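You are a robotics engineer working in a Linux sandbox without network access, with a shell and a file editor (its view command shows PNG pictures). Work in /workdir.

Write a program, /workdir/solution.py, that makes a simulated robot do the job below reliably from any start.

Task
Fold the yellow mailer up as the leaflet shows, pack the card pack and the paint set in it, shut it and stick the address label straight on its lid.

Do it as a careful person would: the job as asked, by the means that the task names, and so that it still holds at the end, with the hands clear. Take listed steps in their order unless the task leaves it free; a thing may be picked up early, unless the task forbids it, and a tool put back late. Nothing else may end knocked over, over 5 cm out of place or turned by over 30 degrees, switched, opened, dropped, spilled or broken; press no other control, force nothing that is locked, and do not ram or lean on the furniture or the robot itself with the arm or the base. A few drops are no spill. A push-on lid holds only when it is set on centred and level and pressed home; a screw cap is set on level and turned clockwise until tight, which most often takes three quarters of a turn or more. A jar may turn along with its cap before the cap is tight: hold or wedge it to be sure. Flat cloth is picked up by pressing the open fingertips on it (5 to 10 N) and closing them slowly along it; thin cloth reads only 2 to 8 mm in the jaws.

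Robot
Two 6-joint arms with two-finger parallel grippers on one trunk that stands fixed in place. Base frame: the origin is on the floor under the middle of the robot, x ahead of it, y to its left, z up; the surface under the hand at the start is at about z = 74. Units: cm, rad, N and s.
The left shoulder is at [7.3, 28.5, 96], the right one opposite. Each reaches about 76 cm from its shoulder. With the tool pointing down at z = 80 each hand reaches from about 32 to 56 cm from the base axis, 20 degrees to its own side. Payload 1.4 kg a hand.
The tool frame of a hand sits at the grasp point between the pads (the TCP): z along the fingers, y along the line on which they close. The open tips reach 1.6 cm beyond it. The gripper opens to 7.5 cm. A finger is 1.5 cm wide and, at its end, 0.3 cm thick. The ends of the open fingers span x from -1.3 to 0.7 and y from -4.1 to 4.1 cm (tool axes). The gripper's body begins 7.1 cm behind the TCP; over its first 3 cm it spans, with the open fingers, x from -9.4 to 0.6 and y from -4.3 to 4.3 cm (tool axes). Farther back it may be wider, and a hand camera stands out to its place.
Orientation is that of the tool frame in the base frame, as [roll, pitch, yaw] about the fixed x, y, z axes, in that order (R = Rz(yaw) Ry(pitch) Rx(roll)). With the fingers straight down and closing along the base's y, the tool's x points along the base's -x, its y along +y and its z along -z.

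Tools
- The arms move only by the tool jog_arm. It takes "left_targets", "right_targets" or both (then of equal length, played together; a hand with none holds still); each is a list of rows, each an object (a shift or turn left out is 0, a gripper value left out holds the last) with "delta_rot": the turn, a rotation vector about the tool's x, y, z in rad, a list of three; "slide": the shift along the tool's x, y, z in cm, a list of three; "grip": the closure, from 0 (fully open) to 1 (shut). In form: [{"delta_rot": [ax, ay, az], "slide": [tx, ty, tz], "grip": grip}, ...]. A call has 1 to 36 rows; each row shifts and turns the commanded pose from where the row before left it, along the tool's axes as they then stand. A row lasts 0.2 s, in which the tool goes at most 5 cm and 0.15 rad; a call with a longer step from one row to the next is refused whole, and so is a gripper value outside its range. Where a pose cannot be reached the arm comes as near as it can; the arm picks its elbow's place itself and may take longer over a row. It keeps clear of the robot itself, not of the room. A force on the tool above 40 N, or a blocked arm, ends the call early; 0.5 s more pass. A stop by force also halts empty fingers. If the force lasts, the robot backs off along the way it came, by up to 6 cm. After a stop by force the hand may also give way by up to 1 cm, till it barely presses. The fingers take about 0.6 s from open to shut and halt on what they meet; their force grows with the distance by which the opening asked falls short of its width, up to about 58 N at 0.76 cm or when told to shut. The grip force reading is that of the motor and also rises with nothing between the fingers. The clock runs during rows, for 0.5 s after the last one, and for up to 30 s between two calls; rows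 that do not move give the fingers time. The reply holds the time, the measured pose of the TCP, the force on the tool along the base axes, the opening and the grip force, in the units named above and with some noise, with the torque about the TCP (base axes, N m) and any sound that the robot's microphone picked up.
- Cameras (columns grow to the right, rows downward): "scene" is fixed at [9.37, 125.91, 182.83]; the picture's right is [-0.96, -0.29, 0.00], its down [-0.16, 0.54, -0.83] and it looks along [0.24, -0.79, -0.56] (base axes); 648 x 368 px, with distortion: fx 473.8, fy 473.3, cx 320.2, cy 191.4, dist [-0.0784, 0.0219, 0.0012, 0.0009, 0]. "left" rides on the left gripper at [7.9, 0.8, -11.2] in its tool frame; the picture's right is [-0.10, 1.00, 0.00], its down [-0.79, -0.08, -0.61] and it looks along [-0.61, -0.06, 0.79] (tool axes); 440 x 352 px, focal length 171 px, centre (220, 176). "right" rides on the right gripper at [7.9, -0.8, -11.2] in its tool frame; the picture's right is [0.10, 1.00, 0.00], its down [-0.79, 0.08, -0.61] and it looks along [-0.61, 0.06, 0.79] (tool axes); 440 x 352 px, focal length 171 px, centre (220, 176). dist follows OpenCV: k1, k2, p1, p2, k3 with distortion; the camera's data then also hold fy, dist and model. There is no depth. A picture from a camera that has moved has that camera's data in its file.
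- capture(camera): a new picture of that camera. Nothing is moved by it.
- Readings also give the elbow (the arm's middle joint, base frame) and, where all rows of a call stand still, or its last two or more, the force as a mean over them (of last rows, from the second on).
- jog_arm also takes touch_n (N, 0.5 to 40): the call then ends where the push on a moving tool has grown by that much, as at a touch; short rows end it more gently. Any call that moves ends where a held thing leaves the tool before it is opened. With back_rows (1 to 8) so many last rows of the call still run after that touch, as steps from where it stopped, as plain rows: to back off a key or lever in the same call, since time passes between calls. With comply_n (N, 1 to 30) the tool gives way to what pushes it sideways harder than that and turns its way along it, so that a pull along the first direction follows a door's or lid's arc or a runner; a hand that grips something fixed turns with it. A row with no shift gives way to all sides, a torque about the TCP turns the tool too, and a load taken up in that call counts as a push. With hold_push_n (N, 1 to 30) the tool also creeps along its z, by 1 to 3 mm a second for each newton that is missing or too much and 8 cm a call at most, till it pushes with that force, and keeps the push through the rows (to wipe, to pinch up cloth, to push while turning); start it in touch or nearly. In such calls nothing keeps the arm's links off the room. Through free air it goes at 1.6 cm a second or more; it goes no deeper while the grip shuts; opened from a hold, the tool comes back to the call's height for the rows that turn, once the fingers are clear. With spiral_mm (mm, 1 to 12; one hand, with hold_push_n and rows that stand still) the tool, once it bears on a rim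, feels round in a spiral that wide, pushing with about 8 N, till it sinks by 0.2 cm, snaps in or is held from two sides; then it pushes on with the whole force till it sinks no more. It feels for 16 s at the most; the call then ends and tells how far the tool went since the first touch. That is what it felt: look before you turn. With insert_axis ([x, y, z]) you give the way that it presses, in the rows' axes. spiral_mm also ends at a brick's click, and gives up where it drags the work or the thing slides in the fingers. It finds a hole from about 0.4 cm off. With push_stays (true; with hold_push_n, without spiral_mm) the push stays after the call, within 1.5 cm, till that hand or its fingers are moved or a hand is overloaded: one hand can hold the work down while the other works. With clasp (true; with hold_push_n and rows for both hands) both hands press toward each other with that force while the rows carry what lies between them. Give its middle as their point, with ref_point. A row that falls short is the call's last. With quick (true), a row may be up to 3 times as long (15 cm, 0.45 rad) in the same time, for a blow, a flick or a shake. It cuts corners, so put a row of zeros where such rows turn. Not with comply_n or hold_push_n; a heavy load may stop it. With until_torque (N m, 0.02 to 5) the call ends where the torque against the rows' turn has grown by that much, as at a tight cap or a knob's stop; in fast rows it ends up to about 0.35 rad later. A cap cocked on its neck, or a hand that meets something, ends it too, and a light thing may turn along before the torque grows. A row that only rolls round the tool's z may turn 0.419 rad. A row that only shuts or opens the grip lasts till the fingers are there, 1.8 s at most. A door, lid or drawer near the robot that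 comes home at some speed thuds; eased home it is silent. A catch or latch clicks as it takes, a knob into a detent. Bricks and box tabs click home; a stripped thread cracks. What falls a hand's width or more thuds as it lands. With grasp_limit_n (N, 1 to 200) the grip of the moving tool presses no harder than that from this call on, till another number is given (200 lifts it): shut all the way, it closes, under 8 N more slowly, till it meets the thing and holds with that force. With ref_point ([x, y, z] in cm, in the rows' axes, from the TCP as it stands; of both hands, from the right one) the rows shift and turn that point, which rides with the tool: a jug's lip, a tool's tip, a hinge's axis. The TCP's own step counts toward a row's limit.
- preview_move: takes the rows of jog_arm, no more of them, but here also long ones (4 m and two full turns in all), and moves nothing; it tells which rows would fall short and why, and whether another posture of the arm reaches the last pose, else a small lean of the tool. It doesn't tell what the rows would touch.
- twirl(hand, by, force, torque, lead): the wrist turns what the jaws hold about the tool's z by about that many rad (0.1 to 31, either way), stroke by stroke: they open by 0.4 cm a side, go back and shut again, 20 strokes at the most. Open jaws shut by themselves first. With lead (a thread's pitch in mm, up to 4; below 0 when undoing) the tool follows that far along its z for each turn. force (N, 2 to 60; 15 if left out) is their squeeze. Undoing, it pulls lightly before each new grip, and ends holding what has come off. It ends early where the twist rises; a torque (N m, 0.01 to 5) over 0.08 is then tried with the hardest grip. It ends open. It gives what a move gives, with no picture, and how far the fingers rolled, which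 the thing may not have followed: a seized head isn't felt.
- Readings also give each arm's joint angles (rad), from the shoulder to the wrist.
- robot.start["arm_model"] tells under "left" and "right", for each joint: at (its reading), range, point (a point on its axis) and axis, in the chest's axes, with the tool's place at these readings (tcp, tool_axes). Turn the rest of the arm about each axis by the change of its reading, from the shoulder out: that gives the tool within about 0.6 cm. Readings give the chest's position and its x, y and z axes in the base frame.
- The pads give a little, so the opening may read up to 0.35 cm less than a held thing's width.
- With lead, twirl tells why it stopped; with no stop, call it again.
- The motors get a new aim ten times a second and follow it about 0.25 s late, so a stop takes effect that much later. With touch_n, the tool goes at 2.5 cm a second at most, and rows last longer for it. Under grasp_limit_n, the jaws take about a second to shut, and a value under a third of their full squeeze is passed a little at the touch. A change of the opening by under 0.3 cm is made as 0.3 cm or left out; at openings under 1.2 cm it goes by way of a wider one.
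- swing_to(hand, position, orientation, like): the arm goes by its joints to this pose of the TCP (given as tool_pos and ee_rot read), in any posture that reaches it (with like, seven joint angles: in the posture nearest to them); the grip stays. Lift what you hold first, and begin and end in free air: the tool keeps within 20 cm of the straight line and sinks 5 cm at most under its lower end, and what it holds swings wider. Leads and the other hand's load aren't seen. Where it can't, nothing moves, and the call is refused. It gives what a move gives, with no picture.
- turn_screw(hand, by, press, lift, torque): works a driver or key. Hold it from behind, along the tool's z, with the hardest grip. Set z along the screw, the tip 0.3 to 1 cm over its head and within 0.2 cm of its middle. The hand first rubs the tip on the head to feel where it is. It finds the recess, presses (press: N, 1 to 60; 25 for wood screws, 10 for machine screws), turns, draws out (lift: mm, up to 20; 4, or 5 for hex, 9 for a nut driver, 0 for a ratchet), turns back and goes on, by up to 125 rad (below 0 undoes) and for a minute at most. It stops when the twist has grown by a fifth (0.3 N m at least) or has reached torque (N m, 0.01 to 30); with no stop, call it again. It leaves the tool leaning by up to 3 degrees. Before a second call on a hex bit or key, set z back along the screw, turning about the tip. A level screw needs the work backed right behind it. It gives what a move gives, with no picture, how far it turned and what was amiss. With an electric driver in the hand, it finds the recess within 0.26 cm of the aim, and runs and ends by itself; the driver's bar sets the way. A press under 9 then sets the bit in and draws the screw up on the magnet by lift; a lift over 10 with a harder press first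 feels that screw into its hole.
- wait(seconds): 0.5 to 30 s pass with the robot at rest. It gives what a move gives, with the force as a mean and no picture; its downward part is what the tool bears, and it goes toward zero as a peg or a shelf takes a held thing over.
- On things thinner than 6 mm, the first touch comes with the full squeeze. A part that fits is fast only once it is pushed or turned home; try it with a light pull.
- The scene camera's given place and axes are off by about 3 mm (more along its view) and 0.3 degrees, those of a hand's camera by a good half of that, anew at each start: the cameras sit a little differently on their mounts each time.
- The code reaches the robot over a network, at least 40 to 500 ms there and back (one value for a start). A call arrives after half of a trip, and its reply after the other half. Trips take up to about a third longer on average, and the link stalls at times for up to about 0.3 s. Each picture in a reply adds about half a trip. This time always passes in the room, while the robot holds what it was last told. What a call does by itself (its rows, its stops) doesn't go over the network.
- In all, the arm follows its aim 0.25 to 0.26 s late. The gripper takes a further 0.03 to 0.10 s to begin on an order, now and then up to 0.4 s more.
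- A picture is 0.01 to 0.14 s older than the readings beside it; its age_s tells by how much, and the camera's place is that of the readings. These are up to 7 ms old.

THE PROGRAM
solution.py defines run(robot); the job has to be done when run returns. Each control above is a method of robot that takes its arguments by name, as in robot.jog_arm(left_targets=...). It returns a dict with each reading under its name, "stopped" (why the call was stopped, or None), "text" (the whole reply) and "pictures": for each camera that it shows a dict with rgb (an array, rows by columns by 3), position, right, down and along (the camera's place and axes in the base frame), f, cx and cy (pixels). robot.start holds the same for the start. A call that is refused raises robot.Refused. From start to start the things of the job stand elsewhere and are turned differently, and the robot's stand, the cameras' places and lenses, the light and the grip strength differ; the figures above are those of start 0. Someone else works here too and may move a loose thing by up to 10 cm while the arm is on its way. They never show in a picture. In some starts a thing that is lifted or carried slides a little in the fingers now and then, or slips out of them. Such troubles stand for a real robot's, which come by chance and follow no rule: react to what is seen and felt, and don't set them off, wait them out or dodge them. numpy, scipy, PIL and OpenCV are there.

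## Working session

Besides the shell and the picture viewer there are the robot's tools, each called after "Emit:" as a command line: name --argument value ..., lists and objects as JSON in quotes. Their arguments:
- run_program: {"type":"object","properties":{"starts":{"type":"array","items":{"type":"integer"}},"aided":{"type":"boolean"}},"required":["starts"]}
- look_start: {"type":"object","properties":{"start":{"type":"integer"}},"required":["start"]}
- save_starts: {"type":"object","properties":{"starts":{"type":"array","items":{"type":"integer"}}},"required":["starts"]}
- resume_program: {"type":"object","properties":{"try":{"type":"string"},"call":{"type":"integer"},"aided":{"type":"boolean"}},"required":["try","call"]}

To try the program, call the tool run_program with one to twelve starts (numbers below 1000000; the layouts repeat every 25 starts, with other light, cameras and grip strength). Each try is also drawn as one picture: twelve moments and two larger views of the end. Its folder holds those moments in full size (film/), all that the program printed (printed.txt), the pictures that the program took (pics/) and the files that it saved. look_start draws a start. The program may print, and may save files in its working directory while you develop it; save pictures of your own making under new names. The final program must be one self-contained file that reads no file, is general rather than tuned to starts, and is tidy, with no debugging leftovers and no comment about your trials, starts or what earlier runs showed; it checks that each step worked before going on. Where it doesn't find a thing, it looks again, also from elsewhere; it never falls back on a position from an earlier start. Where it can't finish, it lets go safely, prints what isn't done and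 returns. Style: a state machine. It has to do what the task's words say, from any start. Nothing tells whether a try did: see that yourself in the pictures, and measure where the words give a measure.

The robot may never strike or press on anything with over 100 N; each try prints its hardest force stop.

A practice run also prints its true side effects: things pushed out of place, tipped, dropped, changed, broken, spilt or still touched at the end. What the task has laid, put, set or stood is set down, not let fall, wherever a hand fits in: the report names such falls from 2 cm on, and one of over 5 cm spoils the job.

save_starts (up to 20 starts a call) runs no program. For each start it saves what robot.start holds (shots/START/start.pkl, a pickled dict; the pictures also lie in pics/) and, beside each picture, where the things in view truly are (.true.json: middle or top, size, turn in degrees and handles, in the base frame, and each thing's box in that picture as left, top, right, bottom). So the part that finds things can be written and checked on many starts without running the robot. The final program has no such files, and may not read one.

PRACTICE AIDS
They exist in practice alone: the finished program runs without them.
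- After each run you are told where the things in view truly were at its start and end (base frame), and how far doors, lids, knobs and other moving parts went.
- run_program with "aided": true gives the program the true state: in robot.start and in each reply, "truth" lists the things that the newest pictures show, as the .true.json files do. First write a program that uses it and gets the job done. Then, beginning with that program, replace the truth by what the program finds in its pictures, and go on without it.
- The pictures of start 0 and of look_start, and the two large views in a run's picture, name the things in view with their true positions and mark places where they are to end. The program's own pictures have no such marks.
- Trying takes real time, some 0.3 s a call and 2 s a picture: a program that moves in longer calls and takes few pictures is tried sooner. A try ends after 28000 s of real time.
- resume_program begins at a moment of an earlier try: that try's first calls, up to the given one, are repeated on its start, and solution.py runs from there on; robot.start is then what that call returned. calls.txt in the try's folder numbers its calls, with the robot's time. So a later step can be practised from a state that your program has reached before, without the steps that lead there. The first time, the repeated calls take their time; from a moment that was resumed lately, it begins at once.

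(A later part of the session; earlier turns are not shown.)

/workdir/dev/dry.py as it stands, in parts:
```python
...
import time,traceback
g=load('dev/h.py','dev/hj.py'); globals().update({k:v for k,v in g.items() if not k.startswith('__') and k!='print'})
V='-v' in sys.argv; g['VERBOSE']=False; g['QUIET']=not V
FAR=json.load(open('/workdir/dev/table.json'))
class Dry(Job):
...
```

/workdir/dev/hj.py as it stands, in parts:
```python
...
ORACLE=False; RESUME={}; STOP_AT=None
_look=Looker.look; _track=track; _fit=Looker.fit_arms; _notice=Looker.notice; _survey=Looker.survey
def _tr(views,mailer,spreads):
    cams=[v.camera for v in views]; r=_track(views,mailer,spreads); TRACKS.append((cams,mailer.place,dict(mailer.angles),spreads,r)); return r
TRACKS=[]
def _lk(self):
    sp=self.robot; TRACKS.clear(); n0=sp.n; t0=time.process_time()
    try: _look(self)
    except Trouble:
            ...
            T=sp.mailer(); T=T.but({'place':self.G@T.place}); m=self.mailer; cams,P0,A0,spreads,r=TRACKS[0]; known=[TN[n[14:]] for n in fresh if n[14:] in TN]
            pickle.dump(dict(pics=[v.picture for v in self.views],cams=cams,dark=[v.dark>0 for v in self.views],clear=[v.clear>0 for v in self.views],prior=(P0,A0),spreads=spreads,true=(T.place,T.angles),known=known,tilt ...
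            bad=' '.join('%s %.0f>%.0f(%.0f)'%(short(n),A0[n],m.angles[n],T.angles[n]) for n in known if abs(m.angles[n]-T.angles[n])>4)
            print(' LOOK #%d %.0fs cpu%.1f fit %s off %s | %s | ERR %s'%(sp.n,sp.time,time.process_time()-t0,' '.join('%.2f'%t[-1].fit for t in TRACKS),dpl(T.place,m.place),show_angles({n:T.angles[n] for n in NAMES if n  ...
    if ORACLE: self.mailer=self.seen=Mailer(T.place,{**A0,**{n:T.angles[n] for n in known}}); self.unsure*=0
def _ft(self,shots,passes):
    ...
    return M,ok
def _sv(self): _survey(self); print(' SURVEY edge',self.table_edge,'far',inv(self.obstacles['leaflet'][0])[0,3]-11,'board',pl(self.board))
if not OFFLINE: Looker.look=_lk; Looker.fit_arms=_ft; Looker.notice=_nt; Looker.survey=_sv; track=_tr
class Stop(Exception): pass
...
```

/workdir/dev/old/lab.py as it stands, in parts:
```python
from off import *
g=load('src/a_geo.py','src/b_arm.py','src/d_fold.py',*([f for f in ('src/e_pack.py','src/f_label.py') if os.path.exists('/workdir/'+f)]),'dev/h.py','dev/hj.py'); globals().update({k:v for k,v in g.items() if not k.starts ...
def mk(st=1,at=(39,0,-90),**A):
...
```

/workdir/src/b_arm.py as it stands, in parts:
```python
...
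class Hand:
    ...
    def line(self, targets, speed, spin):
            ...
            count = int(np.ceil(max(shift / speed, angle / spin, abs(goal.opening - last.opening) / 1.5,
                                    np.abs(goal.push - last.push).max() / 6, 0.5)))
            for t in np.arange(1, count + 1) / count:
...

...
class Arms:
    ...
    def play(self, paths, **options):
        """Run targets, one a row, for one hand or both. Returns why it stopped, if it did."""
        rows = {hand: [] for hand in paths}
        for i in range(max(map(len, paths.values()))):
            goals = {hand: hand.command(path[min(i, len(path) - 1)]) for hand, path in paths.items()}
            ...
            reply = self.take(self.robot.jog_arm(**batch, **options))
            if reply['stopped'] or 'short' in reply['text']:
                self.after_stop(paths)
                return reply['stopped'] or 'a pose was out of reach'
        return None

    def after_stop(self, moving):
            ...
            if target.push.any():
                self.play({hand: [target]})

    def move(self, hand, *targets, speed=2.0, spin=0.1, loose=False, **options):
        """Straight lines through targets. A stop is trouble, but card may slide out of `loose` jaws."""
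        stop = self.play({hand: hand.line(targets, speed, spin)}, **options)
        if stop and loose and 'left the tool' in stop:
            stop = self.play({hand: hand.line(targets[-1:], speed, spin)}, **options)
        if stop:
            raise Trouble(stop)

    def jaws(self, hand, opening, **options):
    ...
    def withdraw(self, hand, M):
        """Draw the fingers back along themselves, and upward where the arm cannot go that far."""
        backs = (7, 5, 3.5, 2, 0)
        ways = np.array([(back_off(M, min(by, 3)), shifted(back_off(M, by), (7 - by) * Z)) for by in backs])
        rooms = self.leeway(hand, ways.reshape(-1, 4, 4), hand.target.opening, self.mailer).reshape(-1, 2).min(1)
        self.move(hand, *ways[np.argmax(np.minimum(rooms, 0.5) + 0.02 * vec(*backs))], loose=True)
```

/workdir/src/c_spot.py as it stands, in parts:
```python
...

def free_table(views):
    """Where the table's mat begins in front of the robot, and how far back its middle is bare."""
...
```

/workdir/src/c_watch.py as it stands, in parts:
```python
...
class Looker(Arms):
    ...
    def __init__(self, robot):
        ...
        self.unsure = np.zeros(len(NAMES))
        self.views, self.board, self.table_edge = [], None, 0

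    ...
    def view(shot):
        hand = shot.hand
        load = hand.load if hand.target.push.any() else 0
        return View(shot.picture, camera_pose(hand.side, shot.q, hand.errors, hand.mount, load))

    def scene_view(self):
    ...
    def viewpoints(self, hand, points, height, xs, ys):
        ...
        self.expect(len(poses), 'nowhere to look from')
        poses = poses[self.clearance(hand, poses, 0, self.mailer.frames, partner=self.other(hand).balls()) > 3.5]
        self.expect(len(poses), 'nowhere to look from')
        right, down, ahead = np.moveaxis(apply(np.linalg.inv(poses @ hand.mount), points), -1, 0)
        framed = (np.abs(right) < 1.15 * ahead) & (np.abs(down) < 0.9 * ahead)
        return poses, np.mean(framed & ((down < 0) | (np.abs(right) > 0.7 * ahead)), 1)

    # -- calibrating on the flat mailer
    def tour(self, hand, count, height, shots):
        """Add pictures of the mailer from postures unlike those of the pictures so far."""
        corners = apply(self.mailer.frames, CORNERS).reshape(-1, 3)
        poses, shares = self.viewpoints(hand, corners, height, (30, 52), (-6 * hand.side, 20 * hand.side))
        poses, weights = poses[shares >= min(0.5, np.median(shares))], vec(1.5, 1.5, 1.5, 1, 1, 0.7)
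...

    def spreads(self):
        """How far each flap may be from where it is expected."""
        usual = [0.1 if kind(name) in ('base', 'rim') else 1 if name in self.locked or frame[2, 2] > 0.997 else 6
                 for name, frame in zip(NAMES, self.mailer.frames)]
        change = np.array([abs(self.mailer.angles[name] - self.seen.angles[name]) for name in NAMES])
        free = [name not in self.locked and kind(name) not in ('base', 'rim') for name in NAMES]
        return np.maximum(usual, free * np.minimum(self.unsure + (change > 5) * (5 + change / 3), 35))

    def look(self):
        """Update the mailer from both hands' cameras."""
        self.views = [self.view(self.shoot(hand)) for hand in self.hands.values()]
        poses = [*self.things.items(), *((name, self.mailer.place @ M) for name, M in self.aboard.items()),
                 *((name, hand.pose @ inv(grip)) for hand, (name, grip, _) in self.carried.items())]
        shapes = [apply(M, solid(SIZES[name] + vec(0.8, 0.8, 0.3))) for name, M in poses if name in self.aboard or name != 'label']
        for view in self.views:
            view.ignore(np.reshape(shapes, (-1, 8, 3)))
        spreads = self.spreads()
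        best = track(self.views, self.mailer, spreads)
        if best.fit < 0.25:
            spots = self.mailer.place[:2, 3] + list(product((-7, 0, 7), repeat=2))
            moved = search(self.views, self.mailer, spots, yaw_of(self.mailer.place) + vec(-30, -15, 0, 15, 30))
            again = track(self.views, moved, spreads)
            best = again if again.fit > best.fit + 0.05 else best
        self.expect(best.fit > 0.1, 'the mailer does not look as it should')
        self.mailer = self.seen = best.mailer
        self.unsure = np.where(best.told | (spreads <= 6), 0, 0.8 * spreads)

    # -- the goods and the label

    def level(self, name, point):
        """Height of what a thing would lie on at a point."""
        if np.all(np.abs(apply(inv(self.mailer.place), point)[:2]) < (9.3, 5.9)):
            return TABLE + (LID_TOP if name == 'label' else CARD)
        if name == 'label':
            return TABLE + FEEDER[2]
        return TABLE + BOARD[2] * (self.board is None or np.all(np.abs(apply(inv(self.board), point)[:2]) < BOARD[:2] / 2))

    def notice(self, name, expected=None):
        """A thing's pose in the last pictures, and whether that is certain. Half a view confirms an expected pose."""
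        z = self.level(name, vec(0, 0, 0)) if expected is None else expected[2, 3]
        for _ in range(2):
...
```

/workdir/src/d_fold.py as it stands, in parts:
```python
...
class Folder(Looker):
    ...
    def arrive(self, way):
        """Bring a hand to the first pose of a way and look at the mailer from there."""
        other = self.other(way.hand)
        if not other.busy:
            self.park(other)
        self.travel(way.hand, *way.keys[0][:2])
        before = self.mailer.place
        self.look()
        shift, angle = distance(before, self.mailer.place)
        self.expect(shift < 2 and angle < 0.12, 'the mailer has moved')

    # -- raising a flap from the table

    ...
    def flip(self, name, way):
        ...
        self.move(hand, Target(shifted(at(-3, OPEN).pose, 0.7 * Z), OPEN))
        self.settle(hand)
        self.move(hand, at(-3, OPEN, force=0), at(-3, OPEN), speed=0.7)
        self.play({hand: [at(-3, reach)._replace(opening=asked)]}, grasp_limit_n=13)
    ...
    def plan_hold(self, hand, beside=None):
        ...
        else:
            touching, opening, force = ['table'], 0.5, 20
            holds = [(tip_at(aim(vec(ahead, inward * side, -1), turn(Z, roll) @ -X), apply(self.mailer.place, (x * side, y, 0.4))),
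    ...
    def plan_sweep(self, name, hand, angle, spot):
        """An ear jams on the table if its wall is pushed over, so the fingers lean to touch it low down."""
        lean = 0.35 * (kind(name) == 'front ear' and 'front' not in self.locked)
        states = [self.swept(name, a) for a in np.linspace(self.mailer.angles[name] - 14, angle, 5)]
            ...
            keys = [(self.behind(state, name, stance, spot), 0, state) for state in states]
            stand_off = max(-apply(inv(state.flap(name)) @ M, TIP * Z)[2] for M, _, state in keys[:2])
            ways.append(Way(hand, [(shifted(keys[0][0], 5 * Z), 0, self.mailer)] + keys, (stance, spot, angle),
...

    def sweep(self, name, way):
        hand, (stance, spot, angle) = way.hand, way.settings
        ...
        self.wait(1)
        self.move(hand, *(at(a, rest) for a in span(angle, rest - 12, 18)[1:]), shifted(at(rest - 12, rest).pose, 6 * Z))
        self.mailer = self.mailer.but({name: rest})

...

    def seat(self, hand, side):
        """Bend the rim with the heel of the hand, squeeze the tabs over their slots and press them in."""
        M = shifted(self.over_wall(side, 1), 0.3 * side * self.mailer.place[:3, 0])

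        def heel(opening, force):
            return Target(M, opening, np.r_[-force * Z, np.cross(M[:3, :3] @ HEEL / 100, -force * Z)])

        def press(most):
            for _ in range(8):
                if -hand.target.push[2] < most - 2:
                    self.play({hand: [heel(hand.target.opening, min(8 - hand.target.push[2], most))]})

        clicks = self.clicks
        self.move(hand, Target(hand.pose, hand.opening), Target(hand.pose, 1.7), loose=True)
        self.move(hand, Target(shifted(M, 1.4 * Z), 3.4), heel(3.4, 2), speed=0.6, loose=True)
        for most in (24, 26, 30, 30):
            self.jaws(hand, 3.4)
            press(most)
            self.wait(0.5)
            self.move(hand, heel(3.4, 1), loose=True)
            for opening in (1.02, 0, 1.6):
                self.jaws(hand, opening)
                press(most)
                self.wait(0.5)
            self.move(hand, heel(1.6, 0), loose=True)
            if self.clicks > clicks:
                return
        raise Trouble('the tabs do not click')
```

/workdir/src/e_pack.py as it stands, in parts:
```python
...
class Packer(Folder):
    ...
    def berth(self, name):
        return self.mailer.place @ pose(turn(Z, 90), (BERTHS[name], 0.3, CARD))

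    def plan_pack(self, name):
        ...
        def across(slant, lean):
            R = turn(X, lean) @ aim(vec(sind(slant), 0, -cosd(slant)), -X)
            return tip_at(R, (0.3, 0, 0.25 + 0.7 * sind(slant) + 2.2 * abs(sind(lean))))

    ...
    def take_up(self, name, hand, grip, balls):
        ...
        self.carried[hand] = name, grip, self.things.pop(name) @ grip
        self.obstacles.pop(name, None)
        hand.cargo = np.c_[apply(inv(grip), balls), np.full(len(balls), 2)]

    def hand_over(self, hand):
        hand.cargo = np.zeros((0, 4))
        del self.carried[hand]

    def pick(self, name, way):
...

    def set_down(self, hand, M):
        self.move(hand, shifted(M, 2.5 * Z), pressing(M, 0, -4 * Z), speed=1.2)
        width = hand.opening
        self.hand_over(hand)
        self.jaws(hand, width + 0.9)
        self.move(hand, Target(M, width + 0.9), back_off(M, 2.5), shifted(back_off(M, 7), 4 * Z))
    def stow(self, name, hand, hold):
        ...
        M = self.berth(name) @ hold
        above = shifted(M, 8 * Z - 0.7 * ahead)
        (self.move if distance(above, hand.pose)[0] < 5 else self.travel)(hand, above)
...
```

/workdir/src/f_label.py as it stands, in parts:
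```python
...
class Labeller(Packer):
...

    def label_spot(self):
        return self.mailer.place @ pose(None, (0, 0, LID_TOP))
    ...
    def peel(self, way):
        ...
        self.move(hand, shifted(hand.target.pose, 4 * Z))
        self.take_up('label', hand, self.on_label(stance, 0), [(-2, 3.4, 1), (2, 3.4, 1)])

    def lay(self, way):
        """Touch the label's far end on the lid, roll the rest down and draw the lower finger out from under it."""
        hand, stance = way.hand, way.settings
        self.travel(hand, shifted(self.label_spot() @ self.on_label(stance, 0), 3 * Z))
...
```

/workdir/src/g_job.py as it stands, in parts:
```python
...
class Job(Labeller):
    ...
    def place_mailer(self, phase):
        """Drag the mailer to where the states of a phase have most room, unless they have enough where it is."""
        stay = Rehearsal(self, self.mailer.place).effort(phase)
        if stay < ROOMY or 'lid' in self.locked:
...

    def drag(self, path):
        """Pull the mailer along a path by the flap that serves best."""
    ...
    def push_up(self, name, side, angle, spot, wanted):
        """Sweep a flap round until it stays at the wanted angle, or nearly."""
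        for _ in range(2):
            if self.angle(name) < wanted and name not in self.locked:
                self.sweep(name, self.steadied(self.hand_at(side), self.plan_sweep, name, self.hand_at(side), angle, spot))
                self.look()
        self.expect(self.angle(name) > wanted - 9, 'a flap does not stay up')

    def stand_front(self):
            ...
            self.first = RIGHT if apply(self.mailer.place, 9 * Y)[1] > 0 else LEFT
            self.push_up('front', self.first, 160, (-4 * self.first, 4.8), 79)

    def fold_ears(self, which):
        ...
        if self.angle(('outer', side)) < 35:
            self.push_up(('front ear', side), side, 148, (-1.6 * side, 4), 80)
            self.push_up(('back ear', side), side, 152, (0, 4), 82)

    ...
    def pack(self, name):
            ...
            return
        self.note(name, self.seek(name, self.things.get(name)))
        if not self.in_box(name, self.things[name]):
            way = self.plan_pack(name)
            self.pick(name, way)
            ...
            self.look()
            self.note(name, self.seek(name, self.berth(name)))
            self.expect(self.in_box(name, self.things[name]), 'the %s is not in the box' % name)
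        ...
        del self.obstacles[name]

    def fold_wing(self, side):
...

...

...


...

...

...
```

```bash
cd /workdir/dev; cat > /tmp/e2.py <<'E'
import sys; sys.path.insert(0,'/workdir/dev')
from ed import *
# ---- arms
F='src/b_arm.py'
sub(F,
("""                                    np.abs(goal.push - last.push).max() / 6, 0.5)))""",
"""                                    np.abs(goal.push - last.push).max() / (3.5 if goal.push[2] < last.push[2] else 6), 0.5)))"""),
("""            if reply['stopped'] or 'short' in reply['text']:
                self.after_stop(paths)
                return reply['stopped'] or 'a pose was out of reach'
        return None
""","""            if reply['stopped']:
                self.after_stop(paths)
                return reply['stopped']
            short = short or 'short by' in reply['text']
        pressed = any(target.push.any() for path in paths.values() for target in path + [begun])
        return 'a pose was out of reach' if short and not pressed else None
"""),
("""        rows = {hand: [] for hand in paths}
""","""        rows, short = {hand: [] for hand in paths}, False
        pressed = any(target.push.any() for hand, path in paths.items() for target in [hand.target, *path])
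"""),
("""        pressed = any(target.push.any() for path in paths.values() for target in path + [begun])
""",""),
('''        """Run targets, one a row, for one hand or both. Returns why it stopped, if it did."""''',
'''        """Run targets, one a row. Gives what went wrong, if anything; a push may aim beyond the arm's reach."""'''),
("self.play({hand: [target]})","self.play({hand: hand.line([target], 2, 0.1)})"),
("""        stop = self.play({hand: hand.line(targets, speed, spin)}, **options)
        if stop and loose and 'left the tool' in stop:
            stop = self.play({hand: hand.line(targets[-1:], speed, spin)}, **options)
        if stop:
            raise Trouble(stop)
""","""        steps = hand.line(targets, speed, spin)
        for _ in range(4):
            stop = self.play({hand: steps}, **options)
            if not stop:
                return
            if 'left the tool' not in stop or hand.name in stop and not loose:
                break
            nearest = np.argmin([distance(hand.pose, step.pose) @ vec(1, 15) for step in steps])
            steps = hand.line(steps[min(nearest + 1, len(steps) - 1):], speed, spin)
        raise Trouble(stop)
"""),
("backs = (7, 5, 3.5, 2, 0)","backs, merits = (7, 5, 3.2, 1.5), (0.3, 0.2, 0.1, -0.9)"),
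("np.minimum(rooms, 0.5) + 0.02 * vec(*backs)","np.minimum(rooms, 0) + merits"))
# ---- spotting
sub('src/c_spot.py',("def free_table(views):",'''def in_sight(mailer, eye, points):
    met, behind = sight_lines(mailer.frames, eye, points)
    return ~np.any(met & (behind > 0.4), 0)


def presence(views, name, mailer, M):
    """The share of a thing's top that has its colour where it is expected; None if that place is out of sight."""
    points = apply(M, np.array(list(product(*[np.linspace(-0.4, 0.4, 6)] * 2, [1]))) * SIZES[name])
    found = shown = 0
    for view in views:
        pixels, sight = view.project(points), view.camera[:3, 3] - M[:3, 3]
        weights = in_sight(mailer, view.camera[:3, 3], points) * view.at(view.unblocked, pixels)
        weights *= ramp(unit(sight)[2], 0.3, 0.5) * ramp(np.linalg.norm(sight), 50, 30)
        if weights.any():
            found, shown = found + weights @ view.at(without_holes(likeness(view, name, mailer)), pixels), shown + weights.sum()
    return found / shown if shown > 0.3 * len(points) else None


def free_table(views):'''))
# ---- map
F='src/c_watch.py'
sub(F,
("""        self.seen = self.mailer
        self.unsure = np.zeros(len(NAMES))
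""","""        self.astray = set()       # things that are no longer where the map has them
        self.seen, self.doubts = self.mailer, np.zeros(len(NAMES))
"""),
("""        hand = shot.hand
        load = hand.load if hand.target.push.any() else 0
        return View(shot.picture, camera_pose(hand.side, shot.q, hand.errors, hand.mount, load))
""","""        hand = shot.hand
        load, doubt = (hand.load, (0.012, 0.35)) if hand.target.push.any() else (0, (0.004, 0.1))
        return View(shot.picture, camera_pose(hand.side, shot.q, hand.errors, hand.mount, load), doubt)
"""),
("""        poses = poses[self.clearance(hand, poses, 0, self.mailer.frames, partner=self.other(hand).balls()) > 3.5]
        self.expect(len(poses), 'nowhere to look from')
        right, down, ahead = np.moveaxis(apply(np.linalg.inv(poses @ hand.mount), points), -1, 0)
        framed = (np.abs(right) < 1.15 * ahead) & (np.abs(down) < 0.9 * ahead)
        return poses, np.mean(framed & ((down < 0) | (np.abs(right) > 0.7 * ahead)), 1)
""","""        partner = self.other(hand).balls()
        poses = poses[self.clearance(hand, poses, 0, self.mailer.frames, partner=partner) > 3.5]
        self.expect(len(poses), 'nowhere to look from')
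        right, down, ahead = np.moveaxis(apply(np.linalg.inv(poses @ hand.mount), points), -1, 0)
        shown = (np.abs(right) < 1.15 * ahead) & (np.abs(down) < 0.9 * ahead) & ((down < 0) | (np.abs(right) > 0.7 * ahead))
        for row, eye in zip(shown, (poses @ hand.mount)[:, :3, 3]):
            rays = np.linspace(points, eye, 10)[1:].reshape(-1, 3)
            row &= in_sight(self.mailer, eye, points) & np.all((cdist(rays, partner) > RADII + 0.5).all(1).reshape(9, -1), 0)
        return poses, shown.mean(1)
"""),
("corners = apply(self.mailer.frames, CORNERS).reshape(-1, 3)\n        poses, shares = self.viewpoints(hand, corners,","corners = apply(self.mailer.frames, CORNERS[:, :4]).reshape(-1, 3)\n        poses, shares = self.viewpoints(hand, corners,"))
cut(F,"    def spreads(self):","    # -- the goods and the label",'''    def spreads(self):
        """How far each flap may be from where it is expected; one that is locked, flat or uncreased stays so."""
        spreads = []
        for name, frame, doubt in zip(NAMES, self.mailer.frames, self.doubts):
            angle = self.mailer.angles[name]
            if name in self.locked or kind(name) in ('base', 'rim'):
                spreads.append(1 if name in self.locked else 0.1)
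            else:
                idle = frame[2, 2] > 0.997 or angle == 0 and name != 'lid'
                spreads.append(max(8 if abs(angle - self.seen.angles[name]) > 3 else 1 if idle else 5, min(doubt, 20)))
        return np.array(spreads)

    def glance(self, hand):
        """A view from a hand that takes no notice of the goods or the label."""
        view = self.view(self.shoot(hand))
        poses = [*self.things.items(), *((name, self.mailer.place @ M) for name, M in self.aboard.items()),
                 *((name, hand.pose @ inv(grip)) for hand, (name, grip, _) in self.carried.items())]
        shapes = [apply(M, solid(SIZES[name] + vec(0.8, 0.8, 0.3))) for name, M in poses
                  if name != 'label' or M[2, 3] < TABLE + LID_TOP + 0.5]
        view.ignore(np.reshape(shapes, (-1, 8, 3)))
        return view

    def interpret(self, guess, former, spreads):
        """Update the mailer from the last pictures, seeking round about if it does not fit them."""
        mailer, doubts = track(self.views, guess, former, spreads)
        fit = agreement(self.views, mailer)
        if fit < 0.15:
            spots = guess.place[:2, 3] + list(product((-7, 0, 7), repeat=2))
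            moved = search(self.views, guess, spots, yaw_of(guess.place) + vec(-30, -15, 0, 15, 30))
            again = track(self.views, moved, former, spreads)
            if agreement(self.views, again[0]) > max(fit + 0.1, 0.1):
                (mailer, doubts), fit = again, 0.1
        self.expect(fit > -0.22, 'the mailer does not look as it should')
        self.mailer, self.seen, self.doubts = mailer, mailer, doubts

    def look(self, thorough=False):
        """Update the map from both hands' cameras; if `thorough`, look again while a flap's angle is in doubt."""
        beliefs = self.mailer, self.seen, self.spreads()
        self.views = [self.glance(hand) for hand in self.hands.values()]
        self.interpret(*beliefs)
        for name, M in self.things.items():
            share = presence(self.views, name, self.mailer, M)
            if share is not None and share < 0.35:
                self.astray.add(name)
        for _ in range(2 * thorough):
            if self.doubts.max() < 9:
                return
            name = NAMES[self.doubts.argmax()]
            index = NAMES.index(name)
            points = np.vstack([apply(self.mailer.but({name: state.angles[name]}).frames[index], MARK[OWNER == index][::5])
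                                for state in (self.mailer, *beliefs[:2])])
            self.views.append(self.peek(points, [hand for hand in self.hands.values() if not hand.busy], 9))
            self.interpret(*beliefs)

    def peek(self, points, hands, height):
        """Go with one of some hands to where its camera sees most of some points."""
        (x, y, _), options = points.mean(0), []
        for hand in hands:
            with suppress(Trouble):
                poses, shares = self.viewpoints(hand, points, height, (min(x, 48) - 9, x + 12), (y - 16, y + 16))
                far = np.linalg.norm((poses @ hand.mount)[:, :3, 3] - points.mean(0), axis=1)
                merits = shares - np.abs(far - 20) / 60 - 0.3 * poses[:, 2, 2] - np.linalg.norm(poses[:, :3, 3] - hand.pose[:3, 3], axis=1) / 200
                options.append((merits.max(), hand, poses[merits.argmax()]))
        self.expect(options, 'nowhere to look from')
        _, hand, M = max(options, key=lambda option: option[0])
        self.travel(hand, M, 0)
        return self.glance(hand)

''')
cut(F,"    def level(self, name, point):",None,'''    def levels(self, name, point):
        """Heights of what a thing might lie on at a point, the likeliest first."""
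        if np.all(np.abs(apply(inv(self.mailer.place), point)[:2]) < (9.3, 5.9)):
            return [TABLE + (LID_TOP if name == 'label' else CARD)]
        return [TABLE + FEEDER[2]] if name == 'label' else [TABLE + BOARD[2], TABLE]

    def notice(self, name, expected=None):
        """A thing's pose in the last pictures, and whether that is certain. Half a view confirms an expected pose."""
        z = self.levels(name, vec(0, 0, 0) if expected is None else expected[:3, 3])[0]
        share, M = spot(self.views, name, self.mailer, z, WORK_AREA)
        if share < 0.25:
            return None, False
        levels = self.levels(name, M[:3, 3])
        near = np.linalg.norm(GRID[..., :2] - M[:2, 3], axis=-1) < 8
        found = [(share, M) if level == z else spot(self.views, name, self.mailer, level, near) for level in levels]
        share, M = found[np.argmax([share - 0.06 * rank for rank, (share, _) in enumerate(found)])]
        if M is None:
            return None, False
        if abs(wrap(yaw_of(M) - (-90 if expected is None else yaw_of(expected)))) > 90:
            M = M @ pose(turn(Z, 180))
        return M, share > 0.62 or share > 0.4 and expected is not None and np.all(np.less(distance(M, expected), (1.5, 0.15)))

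    def seek(self, name, expected=None):
        """Find a thing and put it on the map, looking from other viewpoints if need be."""
        for attempt in range(7):
            M, certain = self.notice(name, expected)
            if certain:
                return self.note(name, M)
            guess = expected if attempt in (0, 3) else M if attempt % 3 else None
            if guess is None:
                guess = M if M is not None and attempt == 0 else flat_pose(*self.random.uniform((28, -45), (52, 45)), 0)
            hand = self.hands[1 if guess[1, 3] > 0 else -1]
            self.park(self.other(hand))
            points = apply(guess, solid(vec(14, 14, 0))[::2])
            self.views = self.views[-1:] + [self.peek(np.r_[points, apply(guess, solid(SIZES[name])[1::2])], [hand], 13)]
        raise Trouble('the %s is not to be seen' % name)

    def confirm(self, name):
        """See that a thing lies where the map has it, and find it if it does not."""
        share = presence(self.views, name, self.mailer, self.things[name])
        if share is None or share < 0.55:
            self.seek(name, self.things[name])

    def note(self, name, M):
        """Put a thing on the map, with the feeder or the board that it lies on."""
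        self.things[name] = M
        self.astray.discard(name)
        if name != 'label':
            self.obstacles[name] = block(M, SIZES[name])
        elif M[2, 3] > TABLE + FEEDER[2] - 0.1:
            self.obstacles['feeder'] = block(M @ pose(None, (0, 2.6, -FEEDER[2])), FEEDER)
        if all(item in self.things for item in GOODS):
            first, second = (self.things[item][:3, 3] for item in GOODS)
            x, y, z = second - first
            if abs(np.hypot(x, y) - 10) < 1.5 and abs(z) < 0.5 or 'board' not in self.obstacles:
                self.obstacles['board'] = block(flat_pose(*(first + second)[:2] / 2, np.degrees(np.arctan2(-x, y))), BOARD)

    def survey(self):
        """Map the table's free stretch, the feeder, the goods and the board that they lie on."""
        views = self.views
        for name in SIZES:
            self.views = views
            self.seek(name, self.things.get(name))
        self.table_edge, far = free_table(views)
        self.obstacles['leaflet'] = block(flat_pose(far + 11, 0, 0), (22, 200, 30))
        self.obstacles.pop('unseen', None)
''')
sub(F,("self.views, self.board, self.table_edge = [], None, 0","self.views, self.table_edge = [], 0"))
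# ---- folding
F='src/d_fold.py'
sub(F,
("""        other = self.other(way.hand)
        if not other.busy:""","""        other = self.other(way.hand)
        self.expect(not self.astray, 'something has been moved')
        if not other.busy:"""),
("""        self.expect(shift < 2 and angle < 0.12, 'the mailer has moved')
""","""        self.expect(shift < 2 and angle < 0.12, 'the mailer has moved')
        self.expect(not self.astray, 'something has been moved')
"""),
("touching, opening, force = ['table'], 0.5, 20","touching, opening, force = ['table'], 0.5, 18"),
("lean = 0.35 * (kind","lean = 0.42 * (kind"),("for M, _, state in keys[:2])","for M, _, state in keys[:3])"),
("def sweep(self, name, way):","def sweep(self, name, way, stays):"),
("""shifted(at(rest - 12, rest).pose, 6 * Z))
        self.mailer = self.mailer.but({name: rest})""","""shifted(at(rest - 12, rest).pose, 6 * Z))
        self.mailer = self.mailer.but({name: stays})"""))
cut(F,"    def seat(self, hand, side):",None,'''    def seat(self, hand, side):
        """Bend the rim with the heel of the hand, squeeze the tabs over their slots and press them in."""
        def heel(opening, force):
            return Target(M, opening, np.r_[-force * Z, np.cross(M[:3, :3] @ HEEL / 100, -force * Z)])

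        def press(opening, most):
            self.jaws(hand, opening)
            for _ in range(8):
                if -hand.target.push[2] < most - 2 and self.clicks == clicks:
                    self.play({hand: [heel(opening, min(8 - hand.target.push[2], most))]})
            self.wait(0.5)

        clicks = self.clicks
        self.move(hand, Target(hand.pose, hand.opening), Target(hand.pose, 1.7), loose=True)
        for most, y in ((24, 3.4), (27, 3.4), (30, 4.3), (30, 3.4), (32, 4.3), (32, 2.6)):
            M = shifted(self.over_wall(side, 1, y), 0.3 * side * self.mailer.place[:3, 0])
            self.move(hand, Target(shifted(M, 1.4 * Z), 3.4), heel(3.4, 2), speed=0.6, loose=True)
            press(3.4, most)
            self.move(hand, heel(3.4, 1), loose=True)
            for opening in (1.02, 0, 1.6):
                if self.clicks == clicks:
                    press(opening, most)
            self.move(hand, heel(1.6, 0), loose=True)
            if self.clicks > clicks:
                return
        raise Trouble('the tabs do not click')
''')
# ---- packing
F='src/e_pack.py'
sub(F,
("(BERTHS[name], 0.3, CARD)","(BERTHS[name], 0.9, CARD)"),("tip_at(R, (0.3, 0, 0.25","tip_at(R, (-0.2, 0, 0.25"),
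("""        hand.cargo = np.zeros((0, 4))
        del self.carried[hand]
""","""        \"\"\"Note that a hand carries nothing any more, and what it had lies below it.\"\"\"
        name, grip, _ = self.carried.pop(hand)
        hand.cargo, M = np.zeros((0, 4)), hand.pose @ inv(grip) if M is None else M
        self.things[name] = flat_pose(*M[:2, 3], yaw_of(M), self.levels(name, M[:3, 3])[0])
"""),("def hand_over(self, hand):","def hand_over(self, hand, M=None):"),
("""        self.move(hand, shifted(M, 2.5 * Z), pressing(M, 0, -4 * Z), speed=1.2)
        width = hand.opening
        self.hand_over(hand)
""","""        self.move(hand, shifted(M, 2.5 * Z), speed=1.2)
        self.settle(hand, 0.2)
        self.move(hand, shifted(M, -0.2 * Z), pressing(M, 0, -4 * Z), speed=0.7)
        width = hand.opening
        self.hand_over(hand, M @ inv(hold))
"""),("def set_down(self, hand, M):","def set_down(self, hand, M, hold):"),
("""        self.settle(hand)
        self.set_down(hand, M)""","""        self.set_down(hand, M, hold)"""),
("shifted(M, 8 * Z - 0.7 * ahead)","shifted(M, 8 * Z - 0.8 * ahead)"))
F='src/f_label.py'
sub(F,("""        self.take_up('label', hand, self.on_label(stance, 0), [(-2, 3.4, 1), (2, 3.4, 1)])
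""","""        self.take_up('label', hand, self.on_label(stance, 0), [(-2, 3.4, 1), (2, 3.4, 1)])
        self.label_way = way
"""),
("""    def lay(self, way):""","""    def lay(self):"""),
("""out from under it.\"\"\"
        hand, stance = way.hand, way.settings""","""out from under it.\"\"\"
        hand, stance = self.label_way.hand, self.label_way.settings"""),
("        self.hand_over(hand)\n","        self.hand_over(hand, self.label_spot())\n"),
("""    def label_spot(self):""","""    label_way = None

    def label_spot(self):"""))
# ---- job
F='src/g_job.py'
cut(F,"        stay = Rehearsal(self","    def drag(self, path):",'''        if 'lid' in self.locked:
            return
        stay = Rehearsal(self, self.mailer.place).effort(phase)
        if stay < ROOMY:
            return
        efforts = [(stay - DRAG_EFFORT, None)]
        for place in self.work_places():
            efforts.append((Rehearsal(self, place).effort(phase), place))
            if sum(effort < IMPOSSIBLE for effort, _ in efforts) > 4:
                break
        least, goal = min(efforts, key=lambda pair: pair[0])
        if goal is None:
            return
        for attempt in range(1, 9):
            self.free_hands()
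            self.drag(self.slide_path(goal))
            miss = max(distance(self.mailer.place, goal) / vec(1, 0.05))
            if miss < 0.9 or miss < 3.5 and Rehearsal(self, self.mailer.place).effort(phase) < least + 1.5 * attempt:
                return
        raise Trouble('the mailer does not follow')

''')
s=open('/workdir/'+F).read().replace("self.look()","self.look(thorough=True)"); open('/workdir/'+F,'w').write(s)
sub(F,
("""self.plan_sweep, name, self.hand_at(side), angle, spot))""","""self.plan_sweep, name, hand, angle, spot), wanted + 7)"""),
("self.steadied(self.hand_at(side), self.plan_sweep","self.steadied(hand, self.plan_sweep"),
("""or nearly.\"\"\"
        for _ in range(2):""","""or nearly.\"\"\"
        hand = self.hand_at(side)
        for _ in range(2):"""),
("160, (-4 * self.first, 4.8), 79)","158, (-4 * self.first, 4.8), 69)"),
("self.expect(self.angle(name) > wanted - 9, 'a flap does not stay up')","self.expect(self.angle(name) > wanted - 8, 'a flap does not stay up')"),
("(-1.6 * side, 4), 80)","(-1.6 * side, 4), 79)"),("152, (0, 4), 82)","152, (0, 4), 80)"),
("""        self.note(name, self.seek(name, self.things.get(name)))
        if not self.in_box(name, self.things[name]):
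""","""        self.confirm(name)
        if not self.in_box(name, self.things[name]):
"""),
("            self.note(name, self.seek(name, self.berth(name)))\n","            self.confirm(name)\n"),
("        del self.obstacles[name]\n","        self.obstacles.pop(name, None)\n        self.astray.discard(name)\n"),
("""        self.note('label', self.seek('label', self.things.get('label')))
        if not self.on_lid(self.things['label']):
            way = self.plan_peel()
            self.peel(way)
            self.lay(way)
            self.look(thorough=True)
            self.note('label', self.seek('label', self.label_spot()))
            self.expect(self.on_lid(self.things['label']), 'the label is not on the lid')
""","""        if not self.carried:
            self.confirm('label')
            if not self.on_lid(self.things['label']):
                self.peel(self.plan_peel())
        if self.carried:
            self.lay()
            self.look()
            self.confirm('label')
        self.expect(self.on_lid(self.things['label']), 'the label is not on the lid')
        self.astray.discard('label')
"""),
("""        self.look(thorough=True)
        self.expect(self.on_lid(self.seek('label', self.mailer.place @ self.aboard['label'])), 'the label has come off')
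""","""        self.things['label'] = self.mailer.place @ self.aboard.pop('label')
        self.look()
        self.stick_label()
"""),
("""        for hand, (name, _, source) in list(self.carried.items()):
            if name != 'label' and hand.opening > 3:
                with suppress(Trouble):
                    self.travel(hand, shifted(source, 3.5 * Z))
                    self.set_down(hand, source)
            if hand in self.carried:
                self.hand_over(hand)
""","""        for hand, (name, grip, source) in list(self.carried.items()):
            if name in GOODS and hand.opening > 3:
                with suppress(Trouble):
                    self.travel(hand, shifted(source, 3.5 * Z))
                    self.set_down(hand, source, grip)
            if name in GOODS and hand in self.carried:
                self.hand_over(hand)
            if name in self.things:
                self.astray.add(name)
"""),
("            if M[2, 3] < TABLE + 19:\n","            if M[2, 3] < TABLE + 24 and distance(M, hand.parking)[0] > 2 and hand not in self.carried:\n"),
("Put back what is carried, let go","Put back goods that are carried, let go"),
("""        if self.board is not None:
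            self.unsure = np.maximum(self.unsure, 14)
            self.look(thorough=True)
""","""        if self.table_edge:
            self.doubts = np.maximum(self.doubts, 12)
            self.look(thorough=True)
            if self.astray:
                for name in list(self.things):
                    self.seek(name, self.things[name])
"""),
("settle = look = seat = skip","settle = look = confirm = seat = skip"))
# ---- harness
sub('dev/hj.py',
("""def _tr(views,mailer,spreads):
    cams=[v.camera for v in views]; r=_track(views,mailer,spreads); TRACKS.append((cams,mailer.place,dict(mailer.angles),spreads,r)); return r""",
"""def _tr(views,mailer,former,spreads):
    cams=[v.camera for v in views]; r=_track(views,mailer,former,spreads); TRACKS.append((cams,mailer.place,dict(mailer.angles),spreads,(agreement(views,r[0]),r[1],dict(former.angles)))); return r"""),
("def _lk(self):","def _lk(self,*beliefs):"),("_look=Looker.look;","_look=Looker.interpret;"),("try: _look(self)","try: _look(self,*beliefs)"),("Looker.look=_lk","Looker.interpret=_lk"),
("n0=sp.n; t0","n0=sp.n-len(self.views)-(len(self.views)-2); t0"),
("got=(m.place,m.angles))","got=(m.place,m.angles),former=r[2],things=self.things,doubts=[v.doubt for v in self.views])"),
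("' '.join('%.2f'%t[-1].fit for t in TRACKS)","' '.join('%.2f'%t[-1][0] for t in TRACKS)"),
("for n in known if abs(m.angles[n]-T.angles[n])>4)","for n in known if abs(m.angles[n]-T.angles[n])>6 and n not in self.locked)+''.join(' ?%s%.0f'%(short(n),d) for n,d in zip(NAMES,self.doubts) if d>=9)"),
("for n in NAMES if n in known}),bad)","for n in NAMES if n in known and n not in self.locked}),bad)"),
("self.unsure*=0","self.doubts*=0"),(",'board',pl(self.board))",")"))
E
python3 /tmp/e2.py 2>&1 | tail -2; grep -n "unsure\|\.board\|def look\|\.look" dry.py | cut -c1-160
```

```text
8:    def look(s): s.seen=s.mailer
```

```bash
cd /workdir && wc -l src/*.py && cat dev/dry.py | cut -c1-200 && cat dev/mk
```

```text
   324 src/a_geo.py
   305 src/b_arm.py
   383 src/c_see.py
   101 src/c_spot.py
   219 src/c_watch.py
   484 src/d_fold.py
   149 src/e_pack.py
    83 src/f_label.py
   428 src/g_job.py
  2476 total
"dry run of the state machine on a layout, without pictures: dry.py [-v] starts..."
from off import *
import time,traceback
g=load('dev/h.py','dev/hj.py'); globals().update({k:v for k,v in g.items() if not k.startswith('__') and k!='print'})
V='-v' in sys.argv; g['VERBOSE']=False; g['QUIET']=not V
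FAR=json.load(open('/workdir/dev/table.json'))
class Dry(Job):
    def look(s): s.seen=s.mailer
    def notice(s,name,expected=None): return expected,True
    def seek(s,name,expected=None): return expected if expected is not None else true_thing(s.T,name)
    def grip(s,hand,name,hold): Job.grip(s,hand,name,hold)
    def seat(s,hand,side):
        s.move(hand,Target(s.over_wall(side,1.6),1.6))
    def pick(s,name,way): s.robot.robot.thing=SIZES[name][1]; Job.pick(s,name,way)
    def hand_over(s,hand): s.robot.robot.thing=None; Job.hand_over(s,hand)
    def drag(s,path):
        Job.drag(s,path); s.drags.append(pl(s.mailer.place)+''.join(' '+short(n) for n in HANDLES if s.angle(n)>10))
def one(st):
    T=truth(st); job=Dry(Spy(Fake(g,st))); job.drags=[]; job.T=T; t=T['yellow mailer']; job.mailer=Mailer(flat_pose(*t['centre'][:2],t['yaw']))
    for n in SIZES: job.things[n]=true_thing(T,n)
    g['free_table']=lambda v:FAR[str(st)]; job.survey(); job.park_both(); t0=time.time(); marks=[]
    def ck(job,tag):
        marks.append((tag,time.time()-t0,job.robot.time))
        if V: print('==',tag,'cpu %.0f t %.0f'%marks[-1][1:],pl(job.mailer.place),show_angles(job.mailer.angles))
    g['checkpoint']=ck; print('start',st,pl(job.mailer.place),FAR[str(st)])
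    try: undone=work(job,'make room to crease')
    except Exception: print(traceback.format_exc()[-400:]); undone='crash'
    print('  drags',job.drags,'| undone',undone,'cpu %.0f sim %.0f'%(time.time()-t0,job.robot.time),flush=True)
if __name__=='__main__':
  for a in sys.argv[1:]:
    if a!='-v': one(int(a))
#!/bin/bash
# mk [extra files]: aided build; mk final: the plain program
cd /workdir
if [ "$1" = final ]; then cat src/[a-g]_*.py > solution.py; else cat src/[a-g]_*.py dev/h.py dev/hj.py "$@" > solution.py; fi
python3 -c "import ast;ast.parse(open('solution.py').read())"
```

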